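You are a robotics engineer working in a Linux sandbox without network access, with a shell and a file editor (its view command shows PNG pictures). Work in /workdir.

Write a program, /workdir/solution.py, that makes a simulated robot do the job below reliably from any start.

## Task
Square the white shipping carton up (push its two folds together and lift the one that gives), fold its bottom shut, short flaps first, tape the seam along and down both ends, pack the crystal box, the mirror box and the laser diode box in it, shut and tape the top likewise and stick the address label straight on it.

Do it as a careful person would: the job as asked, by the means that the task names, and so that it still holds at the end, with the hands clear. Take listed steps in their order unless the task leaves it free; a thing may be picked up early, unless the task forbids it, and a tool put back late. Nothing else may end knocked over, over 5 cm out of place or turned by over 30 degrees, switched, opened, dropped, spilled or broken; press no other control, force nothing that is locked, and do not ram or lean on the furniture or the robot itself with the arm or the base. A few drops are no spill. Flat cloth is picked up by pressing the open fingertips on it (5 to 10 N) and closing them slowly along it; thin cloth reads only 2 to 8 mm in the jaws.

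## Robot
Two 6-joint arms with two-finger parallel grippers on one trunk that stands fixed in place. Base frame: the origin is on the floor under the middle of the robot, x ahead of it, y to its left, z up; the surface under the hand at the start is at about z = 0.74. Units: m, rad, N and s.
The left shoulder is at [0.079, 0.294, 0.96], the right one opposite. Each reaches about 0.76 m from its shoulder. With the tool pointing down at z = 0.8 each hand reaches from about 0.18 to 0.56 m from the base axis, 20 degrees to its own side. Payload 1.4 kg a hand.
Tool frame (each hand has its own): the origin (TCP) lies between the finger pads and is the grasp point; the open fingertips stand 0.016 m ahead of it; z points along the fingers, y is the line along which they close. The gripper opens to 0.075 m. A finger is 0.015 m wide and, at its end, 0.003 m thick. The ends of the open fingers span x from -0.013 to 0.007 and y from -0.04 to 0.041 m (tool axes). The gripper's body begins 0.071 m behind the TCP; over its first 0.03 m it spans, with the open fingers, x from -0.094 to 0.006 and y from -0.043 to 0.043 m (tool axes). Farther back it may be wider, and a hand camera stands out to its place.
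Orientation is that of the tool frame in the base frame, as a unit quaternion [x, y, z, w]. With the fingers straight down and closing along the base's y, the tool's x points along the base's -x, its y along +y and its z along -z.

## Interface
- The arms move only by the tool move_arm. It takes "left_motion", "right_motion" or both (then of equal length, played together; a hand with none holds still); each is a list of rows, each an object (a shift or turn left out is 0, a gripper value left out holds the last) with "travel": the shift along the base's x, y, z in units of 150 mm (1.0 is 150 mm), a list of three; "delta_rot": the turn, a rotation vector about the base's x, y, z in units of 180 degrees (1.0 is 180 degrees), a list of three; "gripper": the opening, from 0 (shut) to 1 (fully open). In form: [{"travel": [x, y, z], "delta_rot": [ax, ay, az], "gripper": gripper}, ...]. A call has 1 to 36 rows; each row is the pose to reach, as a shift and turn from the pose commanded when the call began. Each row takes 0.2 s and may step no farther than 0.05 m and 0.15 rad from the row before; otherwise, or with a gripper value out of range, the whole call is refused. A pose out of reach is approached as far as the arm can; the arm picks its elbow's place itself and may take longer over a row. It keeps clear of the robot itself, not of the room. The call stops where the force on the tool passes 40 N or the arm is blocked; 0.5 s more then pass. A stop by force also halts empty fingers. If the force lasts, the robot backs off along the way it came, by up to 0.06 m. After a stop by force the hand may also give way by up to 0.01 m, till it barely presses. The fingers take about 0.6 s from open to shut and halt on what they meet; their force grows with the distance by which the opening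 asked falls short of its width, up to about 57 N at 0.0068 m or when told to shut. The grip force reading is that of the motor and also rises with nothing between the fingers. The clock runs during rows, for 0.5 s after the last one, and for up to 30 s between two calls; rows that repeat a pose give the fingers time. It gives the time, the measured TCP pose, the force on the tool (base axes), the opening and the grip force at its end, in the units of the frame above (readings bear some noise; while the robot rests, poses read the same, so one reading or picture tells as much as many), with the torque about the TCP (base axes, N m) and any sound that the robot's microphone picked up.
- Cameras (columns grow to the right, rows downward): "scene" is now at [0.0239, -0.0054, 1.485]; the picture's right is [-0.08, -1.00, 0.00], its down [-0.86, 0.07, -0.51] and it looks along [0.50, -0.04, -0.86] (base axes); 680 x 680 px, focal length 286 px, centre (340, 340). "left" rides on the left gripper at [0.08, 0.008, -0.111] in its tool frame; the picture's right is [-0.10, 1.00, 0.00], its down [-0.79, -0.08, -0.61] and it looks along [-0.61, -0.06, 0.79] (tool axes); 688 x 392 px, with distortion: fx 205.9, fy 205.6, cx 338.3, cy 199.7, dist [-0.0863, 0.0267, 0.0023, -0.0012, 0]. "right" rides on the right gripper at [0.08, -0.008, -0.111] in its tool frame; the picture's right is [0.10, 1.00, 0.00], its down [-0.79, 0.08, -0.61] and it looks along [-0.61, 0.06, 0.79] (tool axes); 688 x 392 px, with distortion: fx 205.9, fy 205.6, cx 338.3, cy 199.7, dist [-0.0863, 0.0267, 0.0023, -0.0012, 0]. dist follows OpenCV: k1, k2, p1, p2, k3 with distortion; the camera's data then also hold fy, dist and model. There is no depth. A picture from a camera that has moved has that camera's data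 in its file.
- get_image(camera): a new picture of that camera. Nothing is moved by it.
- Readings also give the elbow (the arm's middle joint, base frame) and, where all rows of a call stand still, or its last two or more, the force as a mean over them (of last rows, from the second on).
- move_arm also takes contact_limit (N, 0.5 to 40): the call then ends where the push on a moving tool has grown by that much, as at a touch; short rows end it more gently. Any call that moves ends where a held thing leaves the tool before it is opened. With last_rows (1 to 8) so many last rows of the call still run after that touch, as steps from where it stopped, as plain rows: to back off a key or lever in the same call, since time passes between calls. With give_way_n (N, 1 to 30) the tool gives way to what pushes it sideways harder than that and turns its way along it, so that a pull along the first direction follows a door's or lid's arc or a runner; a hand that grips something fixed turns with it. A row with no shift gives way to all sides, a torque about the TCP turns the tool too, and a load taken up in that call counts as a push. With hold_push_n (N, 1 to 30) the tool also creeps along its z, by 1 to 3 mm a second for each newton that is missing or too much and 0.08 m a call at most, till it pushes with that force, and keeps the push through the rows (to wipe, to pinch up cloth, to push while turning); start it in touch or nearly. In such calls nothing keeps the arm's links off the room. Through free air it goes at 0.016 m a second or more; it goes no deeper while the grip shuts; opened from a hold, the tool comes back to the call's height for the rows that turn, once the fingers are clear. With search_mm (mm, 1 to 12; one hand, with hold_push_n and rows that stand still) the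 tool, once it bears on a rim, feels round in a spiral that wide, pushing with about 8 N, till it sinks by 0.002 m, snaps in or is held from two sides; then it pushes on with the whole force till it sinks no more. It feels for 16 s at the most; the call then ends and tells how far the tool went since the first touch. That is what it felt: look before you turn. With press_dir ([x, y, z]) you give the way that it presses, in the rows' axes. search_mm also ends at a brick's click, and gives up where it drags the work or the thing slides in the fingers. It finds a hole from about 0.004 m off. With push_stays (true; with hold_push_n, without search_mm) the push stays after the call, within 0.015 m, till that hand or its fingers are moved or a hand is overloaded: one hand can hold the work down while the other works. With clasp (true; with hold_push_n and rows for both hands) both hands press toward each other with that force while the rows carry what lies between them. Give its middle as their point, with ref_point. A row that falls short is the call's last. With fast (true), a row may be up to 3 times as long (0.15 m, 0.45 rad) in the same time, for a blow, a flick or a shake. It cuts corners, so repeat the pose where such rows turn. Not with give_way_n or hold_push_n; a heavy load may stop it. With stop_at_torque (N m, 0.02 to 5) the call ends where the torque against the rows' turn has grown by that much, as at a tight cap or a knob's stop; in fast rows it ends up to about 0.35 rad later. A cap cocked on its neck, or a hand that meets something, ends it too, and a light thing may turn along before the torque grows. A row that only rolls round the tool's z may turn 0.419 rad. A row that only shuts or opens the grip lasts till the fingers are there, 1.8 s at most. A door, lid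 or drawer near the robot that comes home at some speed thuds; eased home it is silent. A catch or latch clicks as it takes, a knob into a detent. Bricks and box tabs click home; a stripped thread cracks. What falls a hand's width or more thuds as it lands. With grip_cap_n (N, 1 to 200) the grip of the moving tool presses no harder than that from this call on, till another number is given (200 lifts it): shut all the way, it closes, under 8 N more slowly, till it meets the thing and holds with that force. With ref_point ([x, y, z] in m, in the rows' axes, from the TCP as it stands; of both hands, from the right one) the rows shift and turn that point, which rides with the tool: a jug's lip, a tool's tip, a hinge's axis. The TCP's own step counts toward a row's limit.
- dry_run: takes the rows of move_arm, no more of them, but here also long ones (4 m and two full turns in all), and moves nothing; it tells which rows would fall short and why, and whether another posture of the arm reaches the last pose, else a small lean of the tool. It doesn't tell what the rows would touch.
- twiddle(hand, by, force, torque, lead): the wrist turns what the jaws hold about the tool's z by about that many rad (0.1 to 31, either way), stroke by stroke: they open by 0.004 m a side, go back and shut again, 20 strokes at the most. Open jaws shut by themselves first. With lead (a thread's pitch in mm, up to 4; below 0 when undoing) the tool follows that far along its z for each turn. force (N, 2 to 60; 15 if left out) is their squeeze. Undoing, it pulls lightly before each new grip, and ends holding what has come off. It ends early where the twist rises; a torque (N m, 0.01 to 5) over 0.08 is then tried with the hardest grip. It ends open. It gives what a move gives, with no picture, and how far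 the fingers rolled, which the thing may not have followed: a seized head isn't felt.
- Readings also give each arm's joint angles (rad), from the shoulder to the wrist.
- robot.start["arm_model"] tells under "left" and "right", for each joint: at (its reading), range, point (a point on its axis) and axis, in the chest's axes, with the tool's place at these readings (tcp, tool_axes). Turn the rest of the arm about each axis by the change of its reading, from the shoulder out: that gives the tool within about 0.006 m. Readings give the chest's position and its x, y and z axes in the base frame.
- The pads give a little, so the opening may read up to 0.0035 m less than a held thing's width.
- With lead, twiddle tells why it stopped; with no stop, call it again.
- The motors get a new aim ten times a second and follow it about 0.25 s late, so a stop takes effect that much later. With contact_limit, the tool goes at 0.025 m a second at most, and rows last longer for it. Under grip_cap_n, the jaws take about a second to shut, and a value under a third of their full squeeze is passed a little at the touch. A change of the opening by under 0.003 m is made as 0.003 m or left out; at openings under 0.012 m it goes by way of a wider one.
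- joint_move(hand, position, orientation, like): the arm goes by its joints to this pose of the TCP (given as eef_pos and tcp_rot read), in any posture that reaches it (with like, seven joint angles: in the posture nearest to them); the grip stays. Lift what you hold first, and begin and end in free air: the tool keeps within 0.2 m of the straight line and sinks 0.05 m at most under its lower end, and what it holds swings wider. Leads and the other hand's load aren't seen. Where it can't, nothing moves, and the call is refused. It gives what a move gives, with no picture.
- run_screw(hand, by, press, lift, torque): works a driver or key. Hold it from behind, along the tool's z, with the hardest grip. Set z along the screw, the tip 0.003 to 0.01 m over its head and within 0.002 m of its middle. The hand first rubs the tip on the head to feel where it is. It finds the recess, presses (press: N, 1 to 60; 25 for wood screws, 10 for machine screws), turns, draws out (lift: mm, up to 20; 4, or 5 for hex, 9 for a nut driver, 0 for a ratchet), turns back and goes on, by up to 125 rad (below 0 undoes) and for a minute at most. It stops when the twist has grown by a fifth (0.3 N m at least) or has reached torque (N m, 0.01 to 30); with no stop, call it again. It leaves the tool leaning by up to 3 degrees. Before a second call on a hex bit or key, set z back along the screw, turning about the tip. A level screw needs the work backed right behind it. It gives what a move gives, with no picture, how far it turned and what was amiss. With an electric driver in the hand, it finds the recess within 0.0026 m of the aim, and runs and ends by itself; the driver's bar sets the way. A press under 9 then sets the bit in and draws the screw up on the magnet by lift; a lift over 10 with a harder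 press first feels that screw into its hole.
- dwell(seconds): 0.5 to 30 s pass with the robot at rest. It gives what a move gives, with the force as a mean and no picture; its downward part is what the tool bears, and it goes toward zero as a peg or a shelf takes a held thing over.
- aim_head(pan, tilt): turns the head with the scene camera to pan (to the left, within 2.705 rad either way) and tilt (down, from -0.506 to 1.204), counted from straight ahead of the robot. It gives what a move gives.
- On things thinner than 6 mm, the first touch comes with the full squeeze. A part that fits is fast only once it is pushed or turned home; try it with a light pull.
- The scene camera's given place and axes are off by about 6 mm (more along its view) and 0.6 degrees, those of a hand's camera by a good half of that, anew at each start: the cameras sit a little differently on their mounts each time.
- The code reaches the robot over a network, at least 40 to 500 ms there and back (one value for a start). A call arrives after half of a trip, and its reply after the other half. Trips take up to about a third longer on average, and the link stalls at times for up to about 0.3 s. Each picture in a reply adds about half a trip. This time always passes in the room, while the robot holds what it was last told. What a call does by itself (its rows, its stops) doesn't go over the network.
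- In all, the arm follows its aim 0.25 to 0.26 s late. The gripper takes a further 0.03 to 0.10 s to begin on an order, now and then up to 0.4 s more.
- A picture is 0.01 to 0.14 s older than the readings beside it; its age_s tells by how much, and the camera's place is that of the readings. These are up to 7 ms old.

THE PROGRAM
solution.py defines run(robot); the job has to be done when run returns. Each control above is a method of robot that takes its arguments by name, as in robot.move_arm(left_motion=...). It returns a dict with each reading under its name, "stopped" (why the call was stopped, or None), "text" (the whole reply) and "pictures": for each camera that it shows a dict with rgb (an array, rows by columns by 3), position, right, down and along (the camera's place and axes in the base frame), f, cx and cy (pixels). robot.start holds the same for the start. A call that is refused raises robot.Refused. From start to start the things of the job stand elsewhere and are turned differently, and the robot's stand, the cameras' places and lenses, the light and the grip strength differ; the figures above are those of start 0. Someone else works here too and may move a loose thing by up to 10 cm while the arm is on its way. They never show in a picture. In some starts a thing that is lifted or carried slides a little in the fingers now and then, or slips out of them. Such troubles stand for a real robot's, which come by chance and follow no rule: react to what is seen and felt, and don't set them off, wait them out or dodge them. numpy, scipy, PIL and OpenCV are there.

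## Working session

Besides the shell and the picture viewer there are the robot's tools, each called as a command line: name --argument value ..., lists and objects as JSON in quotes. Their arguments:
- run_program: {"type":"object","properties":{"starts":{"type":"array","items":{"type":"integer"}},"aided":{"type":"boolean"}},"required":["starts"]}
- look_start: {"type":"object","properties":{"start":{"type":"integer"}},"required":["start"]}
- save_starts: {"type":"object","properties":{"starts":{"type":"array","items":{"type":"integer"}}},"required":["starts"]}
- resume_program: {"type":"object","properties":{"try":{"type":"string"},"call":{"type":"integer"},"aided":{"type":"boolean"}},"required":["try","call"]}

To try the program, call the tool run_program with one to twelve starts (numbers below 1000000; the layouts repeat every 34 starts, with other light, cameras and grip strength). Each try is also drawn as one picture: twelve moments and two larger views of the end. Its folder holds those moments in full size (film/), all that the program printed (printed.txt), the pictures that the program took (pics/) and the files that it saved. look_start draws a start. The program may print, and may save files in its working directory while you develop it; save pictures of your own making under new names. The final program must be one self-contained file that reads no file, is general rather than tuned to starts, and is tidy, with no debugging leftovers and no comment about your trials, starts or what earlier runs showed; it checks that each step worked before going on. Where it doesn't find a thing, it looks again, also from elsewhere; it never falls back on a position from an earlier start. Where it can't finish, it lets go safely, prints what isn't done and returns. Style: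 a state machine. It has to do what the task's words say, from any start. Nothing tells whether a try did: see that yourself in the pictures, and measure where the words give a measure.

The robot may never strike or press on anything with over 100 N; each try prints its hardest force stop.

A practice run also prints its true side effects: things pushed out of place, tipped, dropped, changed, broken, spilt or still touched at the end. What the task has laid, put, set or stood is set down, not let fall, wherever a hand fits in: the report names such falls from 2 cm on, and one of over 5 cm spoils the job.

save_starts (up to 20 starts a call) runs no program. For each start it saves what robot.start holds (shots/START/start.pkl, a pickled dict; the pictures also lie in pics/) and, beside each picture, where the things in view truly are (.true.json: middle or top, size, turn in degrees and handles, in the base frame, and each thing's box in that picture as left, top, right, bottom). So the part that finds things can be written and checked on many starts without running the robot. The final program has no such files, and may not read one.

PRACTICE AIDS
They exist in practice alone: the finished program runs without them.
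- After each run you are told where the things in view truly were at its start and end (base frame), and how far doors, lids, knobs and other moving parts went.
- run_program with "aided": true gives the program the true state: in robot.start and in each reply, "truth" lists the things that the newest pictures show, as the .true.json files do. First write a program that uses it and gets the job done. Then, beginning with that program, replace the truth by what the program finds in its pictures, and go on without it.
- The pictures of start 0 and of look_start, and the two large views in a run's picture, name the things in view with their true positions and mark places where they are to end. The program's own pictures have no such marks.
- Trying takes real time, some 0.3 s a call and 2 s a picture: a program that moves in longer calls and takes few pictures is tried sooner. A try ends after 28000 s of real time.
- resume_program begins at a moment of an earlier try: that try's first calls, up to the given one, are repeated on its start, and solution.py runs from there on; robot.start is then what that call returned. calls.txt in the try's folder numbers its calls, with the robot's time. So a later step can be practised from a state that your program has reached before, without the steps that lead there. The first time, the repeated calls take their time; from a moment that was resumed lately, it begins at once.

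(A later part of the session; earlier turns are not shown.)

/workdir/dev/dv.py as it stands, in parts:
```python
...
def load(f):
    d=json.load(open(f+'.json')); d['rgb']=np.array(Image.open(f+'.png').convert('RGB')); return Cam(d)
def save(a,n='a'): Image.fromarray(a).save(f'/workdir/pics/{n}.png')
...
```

resume_program --try "010_start20" --call 46 --aided true

```text
start 20: the program ran to its end; ended at 185 s after 13 calls; force stops 0; side effects: none; picture: runs/015_start20/film.png
truly, at the start (base frame, m): white shipping carton middle [0.41, -0.111, 0.742], turned -88.0 degrees; crystal box middle [0.315, 0.209, 0.757], turned 171.0 degrees; white shipping carton inside top [0.365, -0.113, 0.818], turned -88.0 degrees; mirror box middle [0.371, 0.118, 0.757], turned -10.0 degrees; laser diode box middle [0.462, 0.199, 0.755], turned 42.0 degrees; address label middle [0.578, 0.125, 0.815], turned -105.0 degrees; white shipping carton front bottom flap middle [0.321, -0.114, 0.742], turned to 0.0 degrees (shut 90.0, open 0.0); white shipping carton left bottom flap middle [0.324, -0.079, 0.748], turned to 0.0 degrees (shut 90.0, open 0.0); white shipping carton back bottom flap middle [0.326, -0.264, 0.751], turned to 0.0 degrees (shut 90.0, open 0.0); white shipping carton left wall middle [0.409, -0.076, 0.748], turned to 2.0 degrees (shut 90.0, open 0.0); white shipping carton back wall middle [0.415, -0.261, 0.751], turned to 178.0 degrees (shut 90.0, open 0.0); white shipping carton left top flap middle [0.493, -0.073, 0.748], turned to 0.0 degrees (shut 90.0, open 0.0); white shipping carton front top flap middle [0.498, -0.108, 0.742], turned to 0.0 degrees (shut 90.0, open 0.0); white shipping carton back top flap middle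 [0.503, -0.258, 0.751], turned to 0.0 degrees (shut 90.0, open 0.0); label feeder middle [0.604, 0.119, 0.777], turned -105.0 degrees
truly, at the end (base frame, m): white shipping carton middle [0.437, -0.037, 0.742], turned -104.0 degrees; crystal box middle [0.315, 0.209, 0.757], turned 171.0 degrees; white shipping carton inside top [0.394, -0.026, 0.818], turned -104.0 degrees; mirror box middle [0.371, 0.12, 0.757], turned -13.0 degrees; laser diode box middle [0.462, 0.199, 0.755], turned 42.0 degrees; address label middle [0.578, 0.125, 0.815], turned -105.0 degrees; white shipping carton left wall middle [0.456, 0.036, 0.81], turned to 60.7 degrees (shut 90.0, open 0.0); white shipping carton left bottom flap middle [0.373, 0.056, 0.81], turned to 1.2 degrees (shut 90.0, open 0.0); white shipping carton right top flap middle [0.484, -0.201, 0.808], turned to 1.4 degrees (shut 90.0, open 0.0); white shipping carton right wall middle [0.401, -0.181, 0.808], turned to 60.7 degrees (shut 90.0, open 0.0); white shipping carton left top flap middle [0.538, 0.015, 0.81], turned to 1.1 degrees (shut 90.0, open 0.0); white shipping carton back top flap middle [0.505, -0.129, 0.877], turned to -1.2 degrees (shut 90.0, open 0.0); white shipping carton back wall middle [0.419, -0.108, 0.876], turned to 119.3 degrees (shut 90.0, open 0.0); white shipping carton right bottom flap middle [0.319, -0.16, 0.808], turned to -0.0 degrees (shut 90.0, open 0.0); white shipping carton front bottom flap middle [0.351, -0.015, 0.742], turned to 0.8 degrees (shut 90.0, open 0.0); white shipping carton back bottom flap middle [0.333, -0.086, 0.876], turned to 0.0 degrees (shut 90.0, open 0.0)
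truly, parts that move: white shipping carton front bottom flap turns from 90 (shut) to 0 (open) degrees: 0 at the start, 0 to 1.2 on the way, 0.8 at the end; white shipping carton left bottom flap turns from 90 (shut) to 0 (open) degrees: 0 at the start, 0 to 4.5 on the way, 1.2 at the end; white shipping carton back bottom flap turns from 90 (shut) to 0 (open) degrees: 0 at the start, 0 to 0 on the way, 0 at the end; white shipping carton left wall turns from 90 (shut) to 0 (open) degrees: 2 at the start, 2 to 135 on the way, 60.7 at the end; white shipping carton back wall turns from 90 (shut) to 0 (open) degrees: 178 at the start, 45 to 178 on the way, 119.3 at the end; white shipping carton left top flap turns from 90 (shut) to 0 (open) degrees: 0 at the start, 0 to 7.4 on the way, 1.1 at the end; white shipping carton front top flap turns from 90 (shut) to 0 (open) degrees: 0 at the start, 0 to 0 on the way, 0 at the end; white shipping carton back top flap turns from 90 (shut) to 0 (open) degrees: 0 at the start, -3.8 to 0 on the way, -1.2 at the end
[163.8]  l: p[0.412, 0.064, 0.842] e[-6, -4, -16] a2.0 F[2.0, -0.9, -2.2] g0.0000/41.8 r: p[0.415, -0.365, 0.897] e[-1, 0, -6] a0.5 F[0.1, 0.3, -0.9] g0.0750/0.1 
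   T: C[0.406, -0.104, 0.742] y-92.0 t0 lew=89 leb=0 let=1 baw=91 rib=-0 bab=0 bat=-1 frb=1
!! reach  left 23 24 [0.402 0.051 0.844] [-0.57187141  0.67733247  2.69145722 -1.54540996 -0.39532991  1.36163679]
[169.8]  l: p[0.398, 0.051, 0.861] e[-4, 0, 17] a1.9 F[-0.2, 0.8, 2.3] g0.0498/0.1 r: p[0.39, -0.259, 0.843] e[-1, -1, -1] a0.7 F[-1.0, 0.2, 3.3] g0.0501/0.1  left hand out of reach, approached as far as the arm can: row 24 (row 24: joint 4 at its end (1 is at the shoulder); short by 0.027 m and 0.0 rad)
   T: C[0.406, -0.104, 0.742] y-92.0 t0 lew=89 rib=-0 leb=0 let=1 baw=91 bab=0 bat=-1 frb=1
[172.4]  l: p[0.42, 0.025, 0.852] e[19, 26, 8] a7.4 F[-1.5, 9.4, 3.8] g0.0498/0.2 r: p[0.414, -0.228, 0.842] e[21, -22, -2] a7.0 F[0.4, -8.4, 0.7] g0.0501/0.1 
   T: C[0.439, -0.095, 0.742] y-86.0 t0 lew=87 rib=-0 leb=4 let=1 baw=93 bab=0 bat=-1 frb=1
[176.3]  l: p[0.421, 0.003, 0.916] e[-2, 5, -9] a2.0 F[-1.7, 2.4, -0.7] g0.0498/0.0 r: p[0.419, -0.21, 0.922] e[2, -3, -3] a0.8 F[-1.7, -0.2, 0.1] g0.0501/0.2 
   T: C[0.443, -0.072, 0.795] y-83.0 t27 rib=-0 lew=49 baw=131 bab=0 leb=2 let=1 bat=-1 frb=1
[180.2]  l: p[0.439, -0.005, 0.897] e[0, -2, 6] a1.2 F[-6.5, 2.8, 1.5] g0.0498/0.2 r: p[0.432, -0.21, 0.887] e[1, -2, -4] a1.1 F[-2.4, -0.4, -0.6] g0.0501/0.0 
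   T: C[0.438, -0.046, 0.779] y-104.0 t20 lew=40 baw=140 bat=-1 leb=1 rib=-0 let=1 bab=0 frb=1
[182.0]  l: p[0.441, -0.005, 0.882] e[3, -2, 8] a1.3 F[-0.1, 0.3, 1.2] g0.0498/0.0 r: p[0.433, -0.21, 0.872] e[2, -2, -2] a1.1 F[-0.9, -1.1, 0.0] g0.0501/0.1 
   T: C[0.437, -0.044, 0.777] y-106.0 t19 lew=37 baw=143 bat=-1 leb=1 let=1 rib=-0 frb=1 bab=0
[184.2]  l: p[0.441, 0.058, 0.869] e[1, -2, -5] a0.4 F[1.0, -0.3, 0.4] g0.0498/0.0 r: p[0.431, -0.266, 0.875] e[2, 3, 1] a0.5 F[-2.5, 1.5, -0.1] g0.0501/0.1 
   T: C[0.437, -0.037, 0.742] y-104.0 t0 lew=61 leb=1 let=1 bat=-1 baw=119 rib=-0 frb=1 bab=0
```

```bash
cd /workdir; cat > dev/sheet.py <<'E'
import sys,glob,os
from PIL import Image, ImageDraw
# sheet.py run pattern lastN [cols] [crop] [scale]
runs=sorted(glob.glob('/workdir/runs/*'),key=lambda d:int(os.path.basename(d).split('_')[0]))
run=runs[-1] if sys.argv[1]=='last' else [r for r in runs if os.path.basename(r).startswith(sys.argv[1])][-1]
fs=[]
for p in sys.argv[2].split(','): fs+=glob.glob(run+'/pics/*'+p+'.png')
fs=sorted(set(fs),key=lambda f:int(os.path.basename(f).split('_')[0]))
a=sys.argv[3]; fs=fs[-int(a):] if ':' not in a else eval('fs['+a+']')
cols=int(sys.argv[4]) if len(sys.argv)>4 else 3
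crop=eval(sys.argv[5]) if len(sys.argv)>5 and sys.argv[5]!='-' else (180,180,560,450)
sc=float(sys.argv[6]) if len(sys.argv)>6 else 1
w,h=int((crop[2]-crop[0])*sc),int((crop[3]-crop[1])*sc)
W=Image.new('RGB',(w*cols,h*((len(fs)+cols-1)//cols)))
for i,f in enumerate(fs):
    im=Image.open(f)
    if 'scene' in f: im=im.crop(crop)
    else: im=im.rotate(180); cw=min(688,int(392*w/h)); im=im.crop((344-cw//2,0,344+cw//2,392))
    im=im.resize((w,h),Image.LANCZOS); ImageDraw.Draw(im).text((3,3),os.path.basename(f)[:-4],fill=(255,0,255)); W.paste(im,((i%cols)*w,(i//cols)*h))
W.save('/workdir/pics/a.png'); print(run,len(fs),W.size)
E
python3 dev/sheet.py last scene 6
```

```text
/workdir/runs/015_start20 6 (1140, 540)
```

View /workdir/pics/a.png

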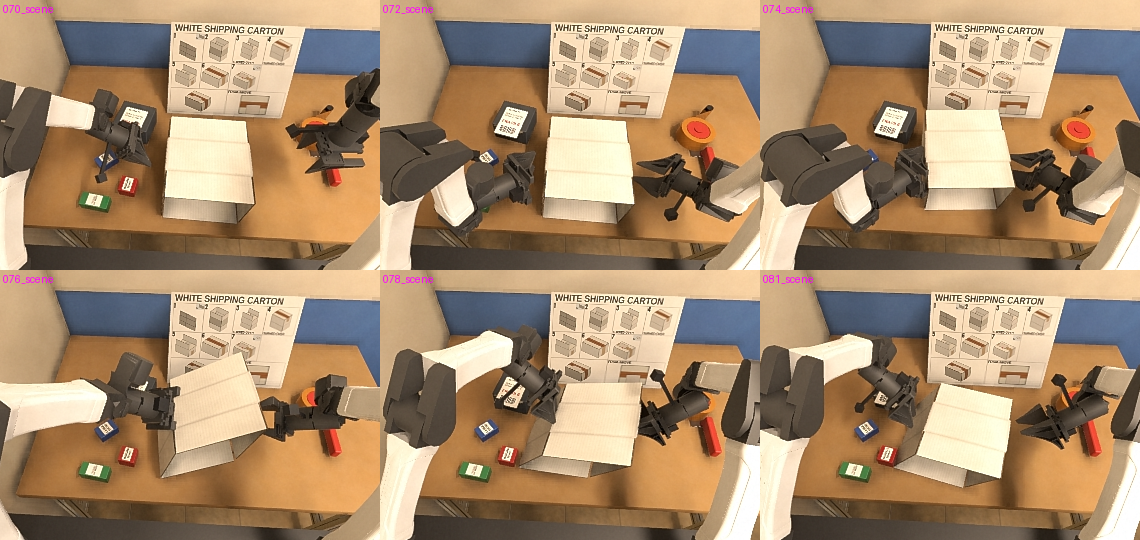

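```bash
cd /workdir; ls; ls dev runs; cat dev/core.py; cat dev/aid.py; cat dev/mk.sh dev/mkr.sh
```

```text
__pycache__
dev
pics
runs
shots
solution.py
start0
tab.py
dev:
aid.py
cam.py
core.py
dv.py
e1.py
e2.py
e3.py
e4.py
flip.py
mk.sh
mkr.sh
sheet.py

runs:
002_start1
004_start1
005_start1
006_start1
007_start1
008_start20
009_start20
010_start20
011_start20
012_start20
013_start20
014_start20
015_start20
import numpy as np, time
import cv2
from scipy.spatial.transform import Rotation as Rot

HANDS = ('left', 'right')
Z = np.array([0., 0., 1.])
def unit(v):
    v = np.asarray(v, float); return v / np.linalg.norm(v)
def rot(axis, deg):
    return Rot.from_rotvec(unit(axis) * np.radians(deg)).as_matrix()
def rotvec(R):
    return Rot.from_matrix(R).as_rotvec()
DOWN = np.diag([-1., 1., -1.])
def ori(yaw=0, pitch=0, roll=0):
    """yaw about z, pitch: fingers tipped outward from straight down, roll about tool z"""
    return rot(Z, yaw) @ rot([0, 1, 0], -pitch) @ DOWN @ rot(Z, roll)
def frame(z, x):
    z = unit(z); x = unit(np.asarray(x, float) - np.dot(x, z) * z)
    return np.column_stack([x, np.cross(z, x), z])

SIDE = {'left': 1., 'right': -1.}
LIMITS = np.array([[-2.5, 2.5], [-1.53589, 2.05949], [.03491, 3.05433], [-1.53589, 1.53589], [-1.53589, 1.53589], [-2.05949, 2.05949]])
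def joints(h, p, R):
    """Joint angles (azimuth, shoulder, elbow, wrist pitch, wrist yaw, roll) for a tool pose, or None."""
    w = p - R @ [.044, 0, .1662] - [.06, .3 * SIDE[h], .96]
    az = np.arctan2(w[1], w[0]); c, s = np.cos(az), np.sin(az)
    A = np.array([[c, s, 0], [-s, c, 0], [0, 0, 1]]) @ R
    yaw = np.arcsin(np.clip(A[1, 2], -1, 1)); dip = np.arctan2(-A[2, 2], A[0, 2])
    u = np.hypot(w[0], w[1]) - .02 - .074 * np.cos(dip); v = w[2] + .074 * np.sin(dip)
    d = np.hypot(u, v); a, b = .264, .25224
    if d > a + b - .001 or d < .03: return None
    sh = np.pi / 2 - np.arctan2(v, u) - np.arccos((a * a + d * d - b * b) / (2 * a * d))
    el = np.pi - np.arccos((a * a + b * b - d * d) / (2 * a * b)) + .24018
    x0 = np.array([-np.sin(dip), 0, -np.cos(dip)])
    return np.array([az, sh, el, dip - (sh + el - np.pi / 2), yaw, np.arctan2(-x0 @ A[:, 1], x0 @ A[:, 0])])
def margin(h, p, R):
    q = joints(h, np.asarray(p, float), R)
    return -1. if q is None else min((q - LIMITS[:, 0]).min(), (LIMITS[:, 1] - q).min())

class Bot:
    def __init__(s, robot):
        s.robot = robot; s.r = robot.start
        s.cmd = {h: s.pose(h) for h in HANDS}
        s.verbose = True
        for line in globals().get('RESUME', []):
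            if line[0] <= s.r['time_s'] + .01: s.cmd = {h: (np.array(c[0]), np.array(c[1])) for h, c in line[1].items()}
    def pose(s, h):
        return np.array(s.r[h + '_eef_pos']), Rot.from_quat(s.r[h + '_tcp_rot']).as_matrix()
    def q(s, h): return np.array(s.r[h + '_joint angles'])[[0, 1, 3, 4, 5, 6]]
    def gap(s, h): return s.r[h + '_finger_gap']
    def force(s, h): return np.array(s.r[h + '_wrist_force'])
    def move(s, left=None, right=None, v=.035, w=.12, hold=0, tag='', **kw):
        """each: list of (p, R, grip); None keeps the last value. Segments are played together."""
        paths = {h: p for h, p in (('left', left), ('right', right)) if p is not None}
        n = max(len(p) for p in paths.values())
        cur = {h: s.cmd[h] for h in paths}; rows = {h: [] for h in paths}
        for i in range(n):
            tg = {}; m = 1
            for h, P in paths.items():
                wp = tuple(P[i]) if i < len(P) else (None,)
                p, R, g = (wp + (None, None))[:3]
                p = cur[h][0] if p is None else np.array(p, float); R = cur[h][1] if R is None else R
                rv = rotvec(R @ cur[h][1].T); tg[h] = (p, R, g, rv)
                m = max(m, int(np.ceil(max(np.linalg.norm(p - cur[h][0]) / v, np.linalg.norm(rv) / w) - 1e-6)))
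            for h, (p, R, g, rv) in tg.items():
                for k in range(1, m + 1):
                    rows[h].append((cur[h][0] + (p - cur[h][0]) * k / m, Rot.from_rotvec(rv * k / m).as_matrix() @ cur[h][1], g))
                cur[h] = (p, R)
        for h in rows: rows[h] += [rows[h][-1]] * hold
        for h in rows:
            m = [margin(h, p, R) for p, R, g in rows[h]]
            if min(m) < 0: print('!! reach', tag, h, int(np.argmin(m)), len(m), np.round(rows[h][int(np.argmin(m))][0], 3), joints(h, *rows[h][int(np.argmin(m))][:2]))
        N = len(next(iter(rows.values())))
        for a in range(0, N, 36):
            args = {}
            for h in rows:
                p0, R0 = s.cmd[h]; out = []
                for p, R, g in rows[h][a:a + 36]:
                    d = {'travel': ((p - p0) / .15).tolist(), 'delta_rot': (rotvec(R @ R0.T) / np.pi).tolist()}
                    if g is not None: d['gripper'] = float(np.clip(g / .075, 0, 1))
                    out.append(d)
                args[h + '_motion'] = out
            s.r = s.robot.move_arm(**args, **kw)
            short = [k + ': ' + str(v_) for k, v_ in s.r.items() if 'out of reach' in k]
            bad = s.r['stopped'] or short
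            for h in rows:
                s.cmd[h] = s.pose(h) if bad or 'hold_push_n' in kw or 'give_way_n' in kw else rows[h][min(a + 36, N) - 1][:2]
            print([s.r['time_s'], {h: [c[0].tolist(), c[1].tolist()] for h, c in s.cmd.items()}, {k: v_ for k, v_ in s.r.items() if k.startswith(('left_', 'right_'))}], file=open('cmds.txt', 'a'))
            if s.verbose:
                o = f"[{s.r['time_s']:.1f}] {tag}"
                for h in rows:
                    p, R = s.pose(h); pc, Rc = rows[h][min(a + 36, N) - 1][:2]
                    o += f" {h[0]}: p{np.round(p,3).tolist()} e{np.round((p-pc)*1e3).astype(int).tolist()} a{np.degrees(np.linalg.norm(rotvec(R@Rc.T))):.1f} F{s.r[h+'_wrist_force']} g{s.gap(h):.4f}/{s.r[h+'_grip_force']}"
                extra = [f'{k}: {v_}' for k, v_ in s.r.items() if not k.startswith(('left_', 'right_', 'chest', 'head', 'time_s', 'text', 'pictures', 'truth', 'stopped')) and 'joints allow' not in k]
                print(o, s.r['stopped'] or '', *extra)
            if bad: return False
        return True
    def go(s, h, p=None, R=None, g=None, **kw):
        return s.move(**{h: [(p, R, g)]}, **kw)
    def look(s, cam):
        r = s.robot.get_image(camera=cam)
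        s.truth = {t['name'].replace('white shipping ', ''): t for t in r.get('truth', [])}
        return r['pictures'][cam]
def TR(b):
    return {t['name'].replace('white shipping ', ''): t for t in b.r.get('truth', [])}
def tr(b, more=()):
    T = TR(b); o = '   T:'
    if 'carton' in T: t = T['carton']; o += f" C{t['centre']} y{t['yaw']} t{t['tilt']}"
    for k, t in T.items():
        if 'now' in t: o += ' ' + ''.join(w[:2] if i == 0 else w[0] for i, w in enumerate(k.split()[1:3])) + f"={t['now']:.0f}"
        if k in more: o += f" {k[:8]}{t['centre']} y{t['yaw']} t{t['tilt']}"
    print(o)
#!/bin/bash
# usage: mk.sh files...   -> concatenates into solution.py
cd /workdir/dev; cat "$@" > /workdir/solution.py; python3 -m py_compile /workdir/solution.py
#!/bin/bash
# usage: mkr.sh run call files...  -> solution.py with the commanded pose of that moment
cd /workdir/dev; r=$1; c=$2; shift 2
python3 - "$r" "$c" > /tmp/res.py <<'P'
import sys,glob
d=glob.glob('/workdir/runs/'+sys.argv[1]+'*')[0]
t=[float(l.split()[1]) for l in open(d+'/calls.txt') if l.split()[0]==sys.argv[2]][0]
L=[eval(l)[:2] for l in open(d+'/cmds.txt')]
print('RESUME =',[l for l in L if l[0]<=t+.01][-1:])
P
cat /tmp/res.py "$@" > /workdir/solution.py; python3 -m py_compile /workdir/solution.py
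```

```bash
cd /workdir; cat dev/cam.py dev/dv.py dev/flip.py dev/e2.py dev/e3.py dev/e4.py dev/sheet.py; cat tab.py
```

```text
class Cam:
    def __init__(s, d):
        s.rgb = d.get('rgb'); s.p = np.array(d['position'], float)
        s.R = Rot.from_matrix(np.column_stack([d['right'], d['down'], d['along']])).as_matrix()
        s.K = np.array([[d['f'], 0, d['cx']], [0, d.get('fy', d['f']), d['cy']], [0, 0, 1.]])
        s.dist = np.array(d.get('dist', np.zeros(5)), float)
    def px(s, P):
        c = (np.asarray(P, float) - s.p) @ s.R
        x = c[..., 0] / np.maximum(c[..., 2], 1e-3); y = c[..., 1] / np.maximum(c[..., 2], 1e-3)
        k1, k2, p1, p2, k3 = s.dist; r2 = x * x + y * y; k = 1 + r2 * (k1 + r2 * (k2 + r2 * k3))
        u = x * k + 2 * p1 * x * y + p2 * (r2 + 2 * x * x); v = y * k + p1 * (r2 + 2 * y * y) + 2 * p2 * x * y
        return np.stack([u * s.K[0, 0] + s.K[0, 2], v * s.K[1, 1] + s.K[1, 2]], -1)
    def ray(s, uv):
        uv = np.asarray(uv, float)
        n = cv2.undistortPointsIter(uv.reshape(-1, 1, 2), s.K, s.dist, None, None, (3, 30, 1e-6)).reshape(-1, 2)
        return (np.c_[n, np.ones(len(n))] @ s.R.T).reshape(uv.shape[:-1] + (3,))
    def on(s, uv, z=.74, n=Z):
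        d = s.ray(uv)
        return s.p + d * ((z - s.p @ n) / (d @ n))[..., None]
    def rectify(s, o, ex, ey, nx, ny):
        g = np.asarray(o) + np.arange(nx)[None, :, None] * np.asarray(ex) + np.arange(ny)[:, None, None] * np.asarray(ey)
        m = s.px(g).astype(np.float32)
        return cv2.remap(s.rgb, m[..., 0], m[..., 1], cv2.INTER_CUBIC)
import json,glob,os,pickle
from PIL import Image
exec(open('/workdir/dev/core.py').read()); exec(open('/workdir/dev/cam.py').read())
def load(f):
    d=json.load(open(f+'.json')); d['rgb']=np.array(Image.open(f+'.png').convert('RGB')); return Cam(d)
def save(a,n='a'): Image.fromarray(a).save(f'/workdir/pics/{n}.png')
S0=pickle.load(open('/workdir/shots/0/start.pkl','rb'))

class Fake:
    """kinematic stand-in to check reach of a script"""
    def __init__(s,start,truth=()):
        s.start=dict(start); s.start['truth']=list(truth); s.r=dict(s.start)
    def move_arm(s,**k):
        for h in HANDS:
            if h+'_motion' in k:
                row=k[h+'_motion'][-1]
                s.r[h+'_eef_pos']=list(np.array(s.r[h+'_eef_pos'])+.15*np.array(row['travel']))
                s.r[h+'_tcp_rot']=list((Rot.from_rotvec(np.pi*np.array(row['delta_rot']))*Rot.from_quat(s.r[h+'_tcp_rot'])).as_quat())
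        return dict(s.r)
    def dwell(s,**k): return dict(s.r)
    def get_image(s,camera): return s.start
def clasp_R(M, s, th, beta=60, out=1):
    """s=+1 left hand. th: 0 = hand above the axis, 90 = hand on the near side"""
    d = M @ [np.sin(np.radians(th)), 0, -np.cos(np.radians(th))]; inn = -s * M[:, 1]
    cb, sb = np.cos(np.radians(beta)), np.sin(np.radians(beta))
    return frame(cb * d + sb * inn, out * (sb * d - cb * inn))
def run(robot):
    b=Bot(robot); b.verbose=False
    b.look('scene'); t=b.truth['carton']; C=np.array(t['centre']); C[2]=.74; yaw=t['yaw']+90
    M=rot(Z,yaw); u=-M[:,1]  # u: to the right
    LF=C-.11*u; RF=C+.26*u; H=C+.11*u
    RL=M@rot([1,0,0],-55)@DOWN; RR=ori(yaw-90,0)
    tipL=lambda p: p-RL@[0,0,.016]
    tipR=lambda p: p-RR@[.007,0,.016]
    b.go('left',tipL(LF-.002*u+.006*Z),RL)
    arc=lambda a: tipR(H+.15*(np.cos(np.radians(a))*u+np.sin(np.radians(a))*Z)-.03*Z+(.02*u if a<45 else -.005*u))
    for A,T in ((90,8),(105,1),(120,1),(140,1)):
        b.move(right=[(arc(a),) for a in range(65 if A==90 else 30,A+1,5)],v=.012); b.r=robot.dwell(seconds=T); tr(b); print(b.force('right'))
        if A>110: b.look('scene')
        b.move(right=[(arc(a),) for a in range(A,29,-5)],v=.012); tr(b); b.r=robot.dwell(seconds=10); tr(b)
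    b.look('scene')
def settle(b,h,p,R,n=2,**kw):
    for i in range(n):
        pm,Rm=b.pose(h); pc,Rc=b.cmd[h]
        b.go(h,pc+p-pm,R@Rm.T@Rc,**kw)
ROLLER=np.array([.2345,-.0325,0])
GX=-.012
def gunR(t,e):
    """gun axes for travel t and handle elevation e"""
    x=-(np.cos(np.radians(e))*t+np.sin(np.radians(e))*Z); z=np.cross(Z,t)
    return np.column_stack([x,np.cross(z,x),z])
TG=np.diag([1.,-1,-1])
def tool(roller,t,e):
    G=gunR(t,e); return roller-G@(ROLLER-[GX,0,-.004]),G@TG
def run(robot):
    b=Bot(robot); Y=np.array([0,1.,0])
    p,R=b.pose('right')
    robot.joint_move(hand='right',position=[.5,-.3,1.09],orientation=Rot.from_matrix(ori(0,85)).as_quat().tolist()); b.cmd['right']=(np.array([.5,-.3,1.09]),ori(0,85))
    def press(y,e,d,**k):
        p,R=tool(np.array([.45,y,.765-d]),Y,e); b.go('right',p,rot([0,1,0],d*60)@R,tag=f'y{y} e{e} d{d}',**k)
    press(-.35,90,-.07); press(-.35,90,.07,v=.006); press(-.28,90,.07,v=.006); b.look('left'); 
    press(-.35,90,.07,v=.006); b.look('left')
    press(-.33,115,.04,v=.006,w=.04); press(-.33,128,.04,v=.006,w=.04);press(-.26,128,.04,v=.006); b.look('left'); b.look('scene')
    press(-.26,50,.02,v=.01,w=.05); press(-.18,50,.02,v=.006); b.look('left'); b.look('scene')
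def run(robot):
    b=Bot(robot)
    b.move(left=[(b.cmd['left'][0]+[0,.03,.03],),(b.cmd['left'][0]+[0,.05,.1],)],right=[(b.cmd['right'][0]+[0,0,.03],),(b.cmd['right'][0]+[0,0,.1],)])
    b.look('scene'); tr(b); t=b.truth['carton']; C=np.array(t['centre']); C[2]=.815; M=rot(Z,t['yaw']+90)
    OUT={'left':1,'right':-1}
    def poses(C,a,sq,off=np.array([0,0,.025]),th0=68):
        o={}
        for h,s in SIDE.items():
            R=clasp_R(M,s,th0-a,52,OUT[h]); p=C+M@(rot([0,1,0],a)@off+[0,s*(.112-sq),0])
            o[h]=(p-R[:,2]*.016,R,.05)
        return o
    def play(L,**k): b.move(**{h:[x[h] for x in L] for h in HANDS},**k); tr(b)
    play([poses(C+.06*Z,0,-.04),poses(C,0,-.03)]); b.look('scene')
    play([poses(C,0,.022)],v=.008); b.look('scene')
    low=lambda a:.075*np.cos(np.radians(a))+.127*np.sin(np.radians(a))
    cen=lambda a,lift:np.array([C[0],C[1],.74+low(a)+lift])
    play([poses(cen(a,.015),a,.022) for a in (0,15,30,45)],v=.015,w=.07); b.look('scene')
    play([poses(cen(a,.015),a,.022) for a in (60,75,90)],v=.015,w=.07); b.look('scene')
    play([poses(cen(90,-.002),90,.022)],v=.006)
    play([poses(cen(90,-.002),90,-.04)],v=.01); b.look('scene')
import sys,glob,os
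from PIL import Image, ImageDraw
# sheet.py run pattern lastN [cols] [crop] [scale]
runs=sorted(glob.glob('/workdir/runs/*'),key=lambda d:int(os.path.basename(d).split('_')[0]))
run=runs[-1] if sys.argv[1]=='last' else [r for r in runs if os.path.basename(r).startswith(sys.argv[1])][-1]
fs=[]
for p in sys.argv[2].split(','): fs+=glob.glob(run+'/pics/*'+p+'.png')
fs=sorted(set(fs),key=lambda f:int(os.path.basename(f).split('_')[0]))
a=sys.argv[3]; fs=fs[-int(a):] if ':' not in a else eval('fs['+a+']')
cols=int(sys.argv[4]) if len(sys.argv)>4 else 3
crop=eval(sys.argv[5]) if len(sys.argv)>5 and sys.argv[5]!='-' else (180,180,560,450)
sc=float(sys.argv[6]) if len(sys.argv)>6 else 1
w,h=int((crop[2]-crop[0])*sc),int((crop[3]-crop[1])*sc)
W=Image.new('RGB',(w*cols,h*((len(fs)+cols-1)//cols)))
for i,f in enumerate(fs):
    im=Image.open(f)
    if 'scene' in f: im=im.crop(crop)
    else: im=im.rotate(180); cw=min(688,int(392*w/h)); im=im.crop((344-cw//2,0,344+cw//2,392))
    im=im.resize((w,h),Image.LANCZOS); ImageDraw.Draw(im).text((3,3),os.path.basename(f)[:-4],fill=(255,0,255)); W.paste(im,((i%cols)*w,(i//cols)*h))
W.save('/workdir/pics/a.png'); print(run,len(fs),W.size)
import json,pickle,glob
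sizes={}
for s in range(34):
    T={}
    for c in ['scene','left','right']:
        try:
            for t in json.load(open(f'shots/{s}/pics/000_{c}.true.json'))['things']: T.setdefault(t['name'],t)
        except Exception as e: pass
    o=f'{s:2d}'
    for n in sorted(T):
        t=T[n]
        if 'size' in t: sizes.setdefault(n,set()).add(tuple(t['size']))
        if 'flap' in n or 'wall' in n or 'inside' in n or 'address' in n: continue
        c=t.get('centre')
        o+=f" |{n.replace('white ','').replace('red ','')[:7]} {c[0]:.2f} {c[1]:.2f} {t.get('yaw'):.0f}"
    print(o)
for k,v in sizes.items(): print(k,v)
```

View /workdir/start0/pics/000_scene.png

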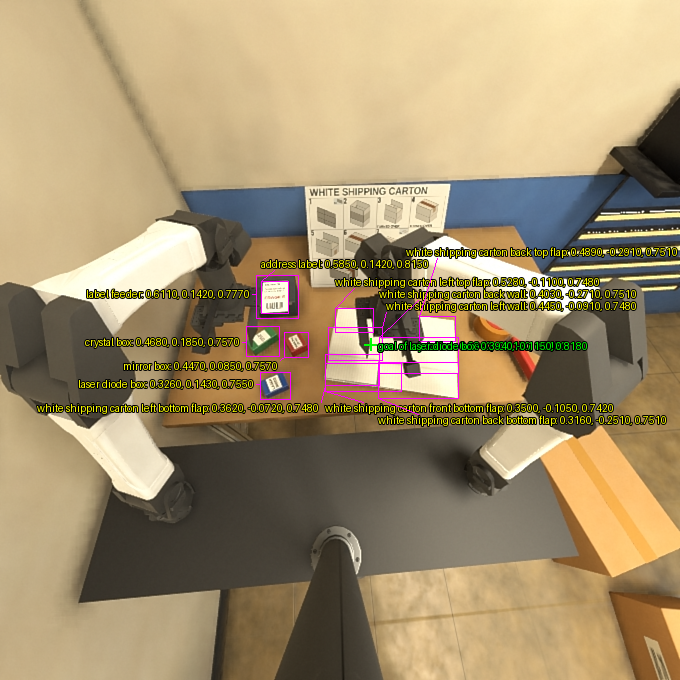

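```bash
cd /workdir; python3 tab.py; python3 -c "
import json
for t in json.load(open('shots/20/pics/000_scene.true.json'))['things']: print(t)
"; ls runs/015_start20 runs/015_start20/film; cat runs/010_start20/calls.txt | tail -50
```

```text
 0 |crystal 0.47 0.18 37 |label f 0.61 0.14 -89 |laser d 0.33 0.14 22 |mirror  0.45 0.09 26 |shippin 0.44 -0.12 -103
 1 |crystal 0.32 0.25 158 |label f 0.61 0.10 -108 |laser d 0.31 0.02 83 |mirror  0.47 0.15 129 |tape gu 0.47 -0.45 19 |shippin 0.48 -0.11 -76
 2 |crystal 0.49 0.11 2 |label f 0.59 -0.12 -139 |laser d 0.35 -0.09 -66 |leaflet 0.45 -0.64 -136 |mirror  0.48 -0.05 -175
 3 |crystal 0.42 0.20 -83 |laser d 0.47 0.29 -76 |mirror  0.51 0.11 -53
 4 |crystal 0.37 0.12 -167 |label f 0.55 0.13 -103 |laser d 0.46 0.25 -8 |mirror  0.28 -0.00 -119
 5 |crystal 0.31 0.12 116 |label f 0.53 0.17 -90 |laser d 0.38 0.33 46 |mirror  0.42 0.13 -150 |shippin 0.41 -0.04 -90
 6 |crystal 0.38 0.24 105 |label f 0.60 0.16 -103 |laser d 0.31 0.13 -134 |mirror  0.39 0.12 -168 |shippin 0.49 -0.07 -97
 7 |crystal 0.40 0.22 116 |label f 0.63 0.11 -88 |laser d 0.51 0.28 -29 |mirror  0.42 0.33 -42 |tape gu 0.48 -0.47 33 |shippin 0.38 -0.10 -75
 8 |crystal 0.42 0.29 -51 |label f 0.58 0.12 -83 |laser d 0.36 0.19 -13 |mirror  0.34 0.07 -61 |shippin 0.45 -0.09 -88
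 9 |crystal 0.35 0.26 -124 |label f 0.47 0.23 -89 |laser d 0.26 0.19 9 |leaflet 0.70 -0.01 -98 |mirror  0.54 0.34 -179 |shippin 0.32 0.01 -84
10 |crystal 0.46 0.28 -68 |label f 0.61 0.18 -65 |laser d 0.36 0.20 -74 |mirror  0.45 0.17 85 |shippin 0.45 -0.04 -84
11 |crystal 0.37 0.24 -42 |label f 0.68 0.13 -120 |laser d 0.40 0.08 -15 |mirror  0.53 0.13 144 |tape gu 0.50 -0.46 24 |shippin 0.45 -0.10 -61
12 |crystal 0.44 0.26 11 |label f 0.60 0.15 -72 |laser d 0.44 0.13 172 |mirror  0.35 0.08 -89 |tape gu 0.47 -0.48 24
13 |crystal 0.40 0.21 -114 |label f 0.62 0.12 -111 |laser d 0.34 0.06 -13 |mirror  0.48 0.13 23
14 |crystal 0.29 0.22 78 |label f 0.56 0.15 -97 |laser d 0.23 0.04 -24 |mirror  0.38 0.07 -153 |tape gu 0.42 -0.45 5 |shippin 0.35 -0.10 -78
15 |crystal 0.38 0.18 -33 |label f 0.44 0.32 -95 |laser d 0.23 0.19 171 |mirror  0.25 0.40 21 |tape gu 0.34 -0.36 -10 |shippin 0.31 -0.03 -68
16 |crystal 0.36 -0.05 149 |label f 0.62 0.17 -90 |laser d 0.44 0.24 61 |mirror  0.46 0.10 -125
17 |crystal 0.45 0.23 172 |label f 0.65 0.21 -103 |laser d 0.37 0.33 4 |mirror  0.36 0.20 110 |shippin 0.45 0.01 -61
18 |crystal 0.50 0.32 172 |label f 0.53 0.16 -91 |laser d 0.35 0.20 -171 |mirror  0.41 0.10 162 |shippin 0.45 -0.11 16
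19 |crystal 0.38 0.08 -38 |label f 0.65 0.10 -90 |laser d 0.48 0.21 -70 |mirror  0.51 0.04 -86 |tape gu 0.54 -0.45 17
20 |crystal 0.32 0.21 171 |label f 0.60 0.12 -105 |laser d 0.46 0.20 42 |mirror  0.37 0.12 -10 |shippin 0.41 -0.11 -88
21 |crystal 0.46 0.38 -109 |label f 0.47 0.21 -92 |laser d 0.24 0.26 -59 |leaflet 0.68 -0.01 -92 |mirror  0.35 0.24 -78 |shippin 0.34 -0.02 -62
22 |crystal 0.34 0.06 5 |label f 0.57 0.24 -89 |laser d 0.40 0.18 -122 |mirror  0.47 0.06 162
23 |crystal 0.35 0.32 160 |label f 0.56 0.26 -91 |laser d 0.28 0.20 -55 |leaflet 0.68 -0.06 -87 |mirror  0.44 0.24 -12 |shippin 0.40 -0.00 -113
24 |crystal 0.34 0.31 72 |label f 0.52 0.17 -76 |laser d 0.23 0.18 152 |mirror  0.39 0.20 -175 |shippin 0.32 0.00 -69
25 |crystal 0.40 0.15 -160 |label f 0.71 0.10 -83 |laser d 0.50 0.27 18 |mirror  0.55 0.17 -31
26 |crystal 0.47 0.25 133 |label f 0.61 0.08 -111 |laser d 0.33 0.06 -135 |mirror  0.31 0.16 -72 |tape gu 0.51 -0.51 -13 |shippin 0.43 -0.15 -80
27 |crystal 0.45 0.30 -175 |label f 0.61 0.12 -94 |laser d 0.40 0.11 3 |mirror  0.32 0.20 174
28 |crystal 0.42 0.22 -127 |label f 0.70 0.12 -98 |laser d 0.42 0.09 -60 |mirror  0.56 0.13 83
29 |crystal 0.40 0.27 -15 |label f 0.63 0.08 -97 |laser d 0.39 0.07 -96 |mirror  0.52 0.24 -128 |tape gu 0.46 -0.41 -9 |shippin 0.39 -0.16 -10
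30 |crystal 0.41 0.22 -165 |label f 0.63 0.09 -103 |laser d 0.43 0.10 -30 |mirror  0.33 0.18 -108 |tape gu 0.45 -0.48 4 |shippin 0.46 -0.09 -83
31 |crystal 0.36 0.35 121 |label f 0.45 0.21 -77 |laser d 0.27 0.23 53 |mirror  0.58 0.30 22 |tape gu 0.39 -0.36 5 |shippin 0.37 -0.02 -74
32 |crystal 0.41 0.09 -82 |label f 0.59 0.13 -126 |laser d 0.32 0.11 7 |mirror  0.45 0.20 65
33 |crystal 0.47 -0.04 -64 |laser d 0.55 0.16 34 |leaflet 0.54 -0.51 -135 |mirror  0.41 0.02 141 |tape gu 0.17 -0.48 -16
address label {(0.076, 0.114, 0.0)}
crystal box {(0.04, 0.085, 0.035)}
label feeder {(0.12, 0.118, 0.075)}
laser diode box {(0.045, 0.065, 0.03)}
mirror box {(0.05, 0.05, 0.035)}
white shipping carton {(0.22, 0.101, 0.004)}
white shipping carton inside {(0.208, 0.138)}
red tape gun {(0.307, 0.125, 0.058)}
leaflet {(0.42, 0.193, 0.265)}
{'name': 'white shipping carton', 'centre': [0.41, -0.111, 0.742], 'size': [0.22, 0.101, 0.004], 'yaw': -88.0, 'tilt': 0, 'foot_top_z': [0.74, 0.743]}
{'name': 'crystal box', 'centre': [0.315, 0.209, 0.757], 'size': [0.04, 0.085, 0.035], 'yaw': 171.0, 'tilt': 0, 'foot_top_z': [0.74, 0.775], 'box': [258, 371, 292, 393]}
{'name': 'white shipping carton inside', 'top': [0.365, -0.113, 0.818], 'size': [0.208, 0.138], 'yaw': -88.0}
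{'name': 'mirror box', 'centre': [0.371, 0.118, 0.757], 'size': [0.05, 0.05, 0.035], 'yaw': -10.0, 'tilt': 0, 'foot_top_z': [0.74, 0.775], 'box': [298, 356, 319, 377]}
{'name': 'laser diode box', 'centre': [0.462, 0.199, 0.755], 'size': [0.045, 0.065, 0.03], 'yaw': 42.0, 'tilt': 0, 'foot_top_z': [0.74, 0.77], 'box': [274, 333, 299, 352]}
{'name': 'address label', 'centre': [0.578, 0.125, 0.815], 'size': [0.076, 0.114, 0.0], 'yaw': -105.0, 'tilt': 0, 'foot_top_z': [0.814, 0.816], 'box': [299, 287, 328, 318]}
{'name': 'white shipping carton front bottom flap', 'centre': [0.321, -0.114, 0.742], 'handles': [[0.29, -0.079, 0.742]], 'moves': 'turns', 'axis': [-0.03, 1.0, 0.0], 'pivot': [0.359, -0.113, 0.742], 'now': 0.0, 'shut_open': [90.0, 0.0], 'box': [348, 376, 422, 401]}
{'name': 'white shipping carton left bottom flap', 'centre': [0.324, -0.079, 0.748], 'handles': [[0.295, -0.104, 0.749]], 'moves': 'turns', 'axis': [0.03, -1.0, 0.03], 'pivot': [0.362, -0.078, 0.748], 'now': 0.0, 'shut_open': [90.0, 0.0], 'box': [348, 373, 398, 398]}
{'name': 'white shipping carton back bottom flap', 'centre': [0.326, -0.264, 0.751], 'handles': [[0.297, -0.301, 0.751]], 'moves': 'turns', 'axis': [0.03, -1.0, 0.0], 'pivot': [0.364, -0.263, 0.751], 'now': 0.0, 'shut_open': [90.0, 0.0], 'box': [398, 375, 475, 401]}
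{'name': 'white shipping carton left wall', 'centre': [0.409, -0.076, 0.748], 'moves': 'turns', 'axis': [-1.0, -0.03, 0.0], 'pivot': [0.411, -0.151, 0.749], 'now': 2.0, 'shut_open': [90.0, 0.0], 'box': [347, 347, 397, 374]}
{'name': 'white shipping carton back wall', 'centre': [0.415, -0.261, 0.751], 'moves': 'turns', 'axis': [-1.0, -0.03, 0.0], 'pivot': [0.418, -0.371, 0.749], 'now': 178.0, 'shut_open': [90.0, 0.0], 'box': [395, 346, 470, 377]}
{'name': 'white shipping carton left top flap', 'centre': [0.493, -0.073, 0.748], 'handles': [[0.523, -0.072, 0.748]], 'moves': 'turns', 'axis': [-0.03, 1.0, -0.03], 'pivot': [0.455, -0.075, 0.748], 'now': 0.0, 'shut_open': [90.0, 0.0], 'box': [348, 327, 385, 347]}
{'name': 'white shipping carton front top flap', 'centre': [0.498, -0.108, 0.742], 'handles': [[0.528, -0.107, 0.742]], 'moves': 'turns', 'axis': [0.03, -1.0, 0.0], 'pivot': [0.46, -0.11, 0.742], 'now': 0.0, 'shut_open': [90.0, 0.0]}
{'name': 'white shipping carton back top flap', 'centre': [0.503, -0.258, 0.751], 'handles': [[0.533, -0.257, 0.751]], 'moves': 'turns', 'axis': [-0.03, 1.0, 0.0], 'pivot': [0.465, -0.259, 0.751], 'now': 0.0, 'shut_open': [90.0, 0.0], 'box': [394, 327, 461, 347]}
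{'name': 'label feeder', 'centre': [0.604, 0.119, 0.777], 'size': [0.12, 0.118, 0.075], 'yaw': -105.0, 'tilt': 0, 'foot_top_z': [0.74, 0.815], 'box': [296, 281, 337, 325]}
runs/015_start20:
calls.txt
cmds.txt
film
film.png
pics
printed.txt
solution.py

runs/015_start20/film:
00_31s.png
01_42s.png
02_57s.png
03_75s.png
04_95s.png
05_115s.png
06_135s.png
07_162s.png
08_164s.png
09_173s.png
10_180s.png
11_185s.png
1 2.3 s move_arm
2 2.7 s get_image
3 5.9 s move_arm
4 8.5 s move_arm
5 8.8 s get_image
6 9.2 s get_image
7 9.6 s get_image
8 12.0 s move_arm
9 13.4 s move_arm
10 14.9 s move_arm
11 15.2 s get_image
12 17.2 s move_arm
13 19.4 s move_arm
14 19.7 s get_image
15 22.1 s move_arm
16 24.8 s move_arm
17 27.4 s move_arm
18 27.7 s get_image
19 30.8 s move_arm
20 31.1 s get_image
21 37.0 s dwell
22 37.3 s get_image
23 39.0 s move_arm
24 42.3 s move_arm
25 51.1 s dwell
26 57.0 s move_arm
27 67.9 s dwell
28 75.1 s move_arm
29 77.0 s dwell
30 84.2 s move_arm
31 95.0 s dwell
32 103.1 s move_arm
33 104.3 s move_arm
34 106.1 s dwell
35 106.5 s get_image
36 114.6 s move_arm
37 115.8 s move_arm
38 126.7 s dwell
39 134.7 s move_arm
40 137.5 s move_arm
41 139.3 s dwell
42 139.7 s get_image
43 147.8 s move_arm
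44 150.7 s move_arm
45 161.5 s dwell
46 161.8 s get_image
```

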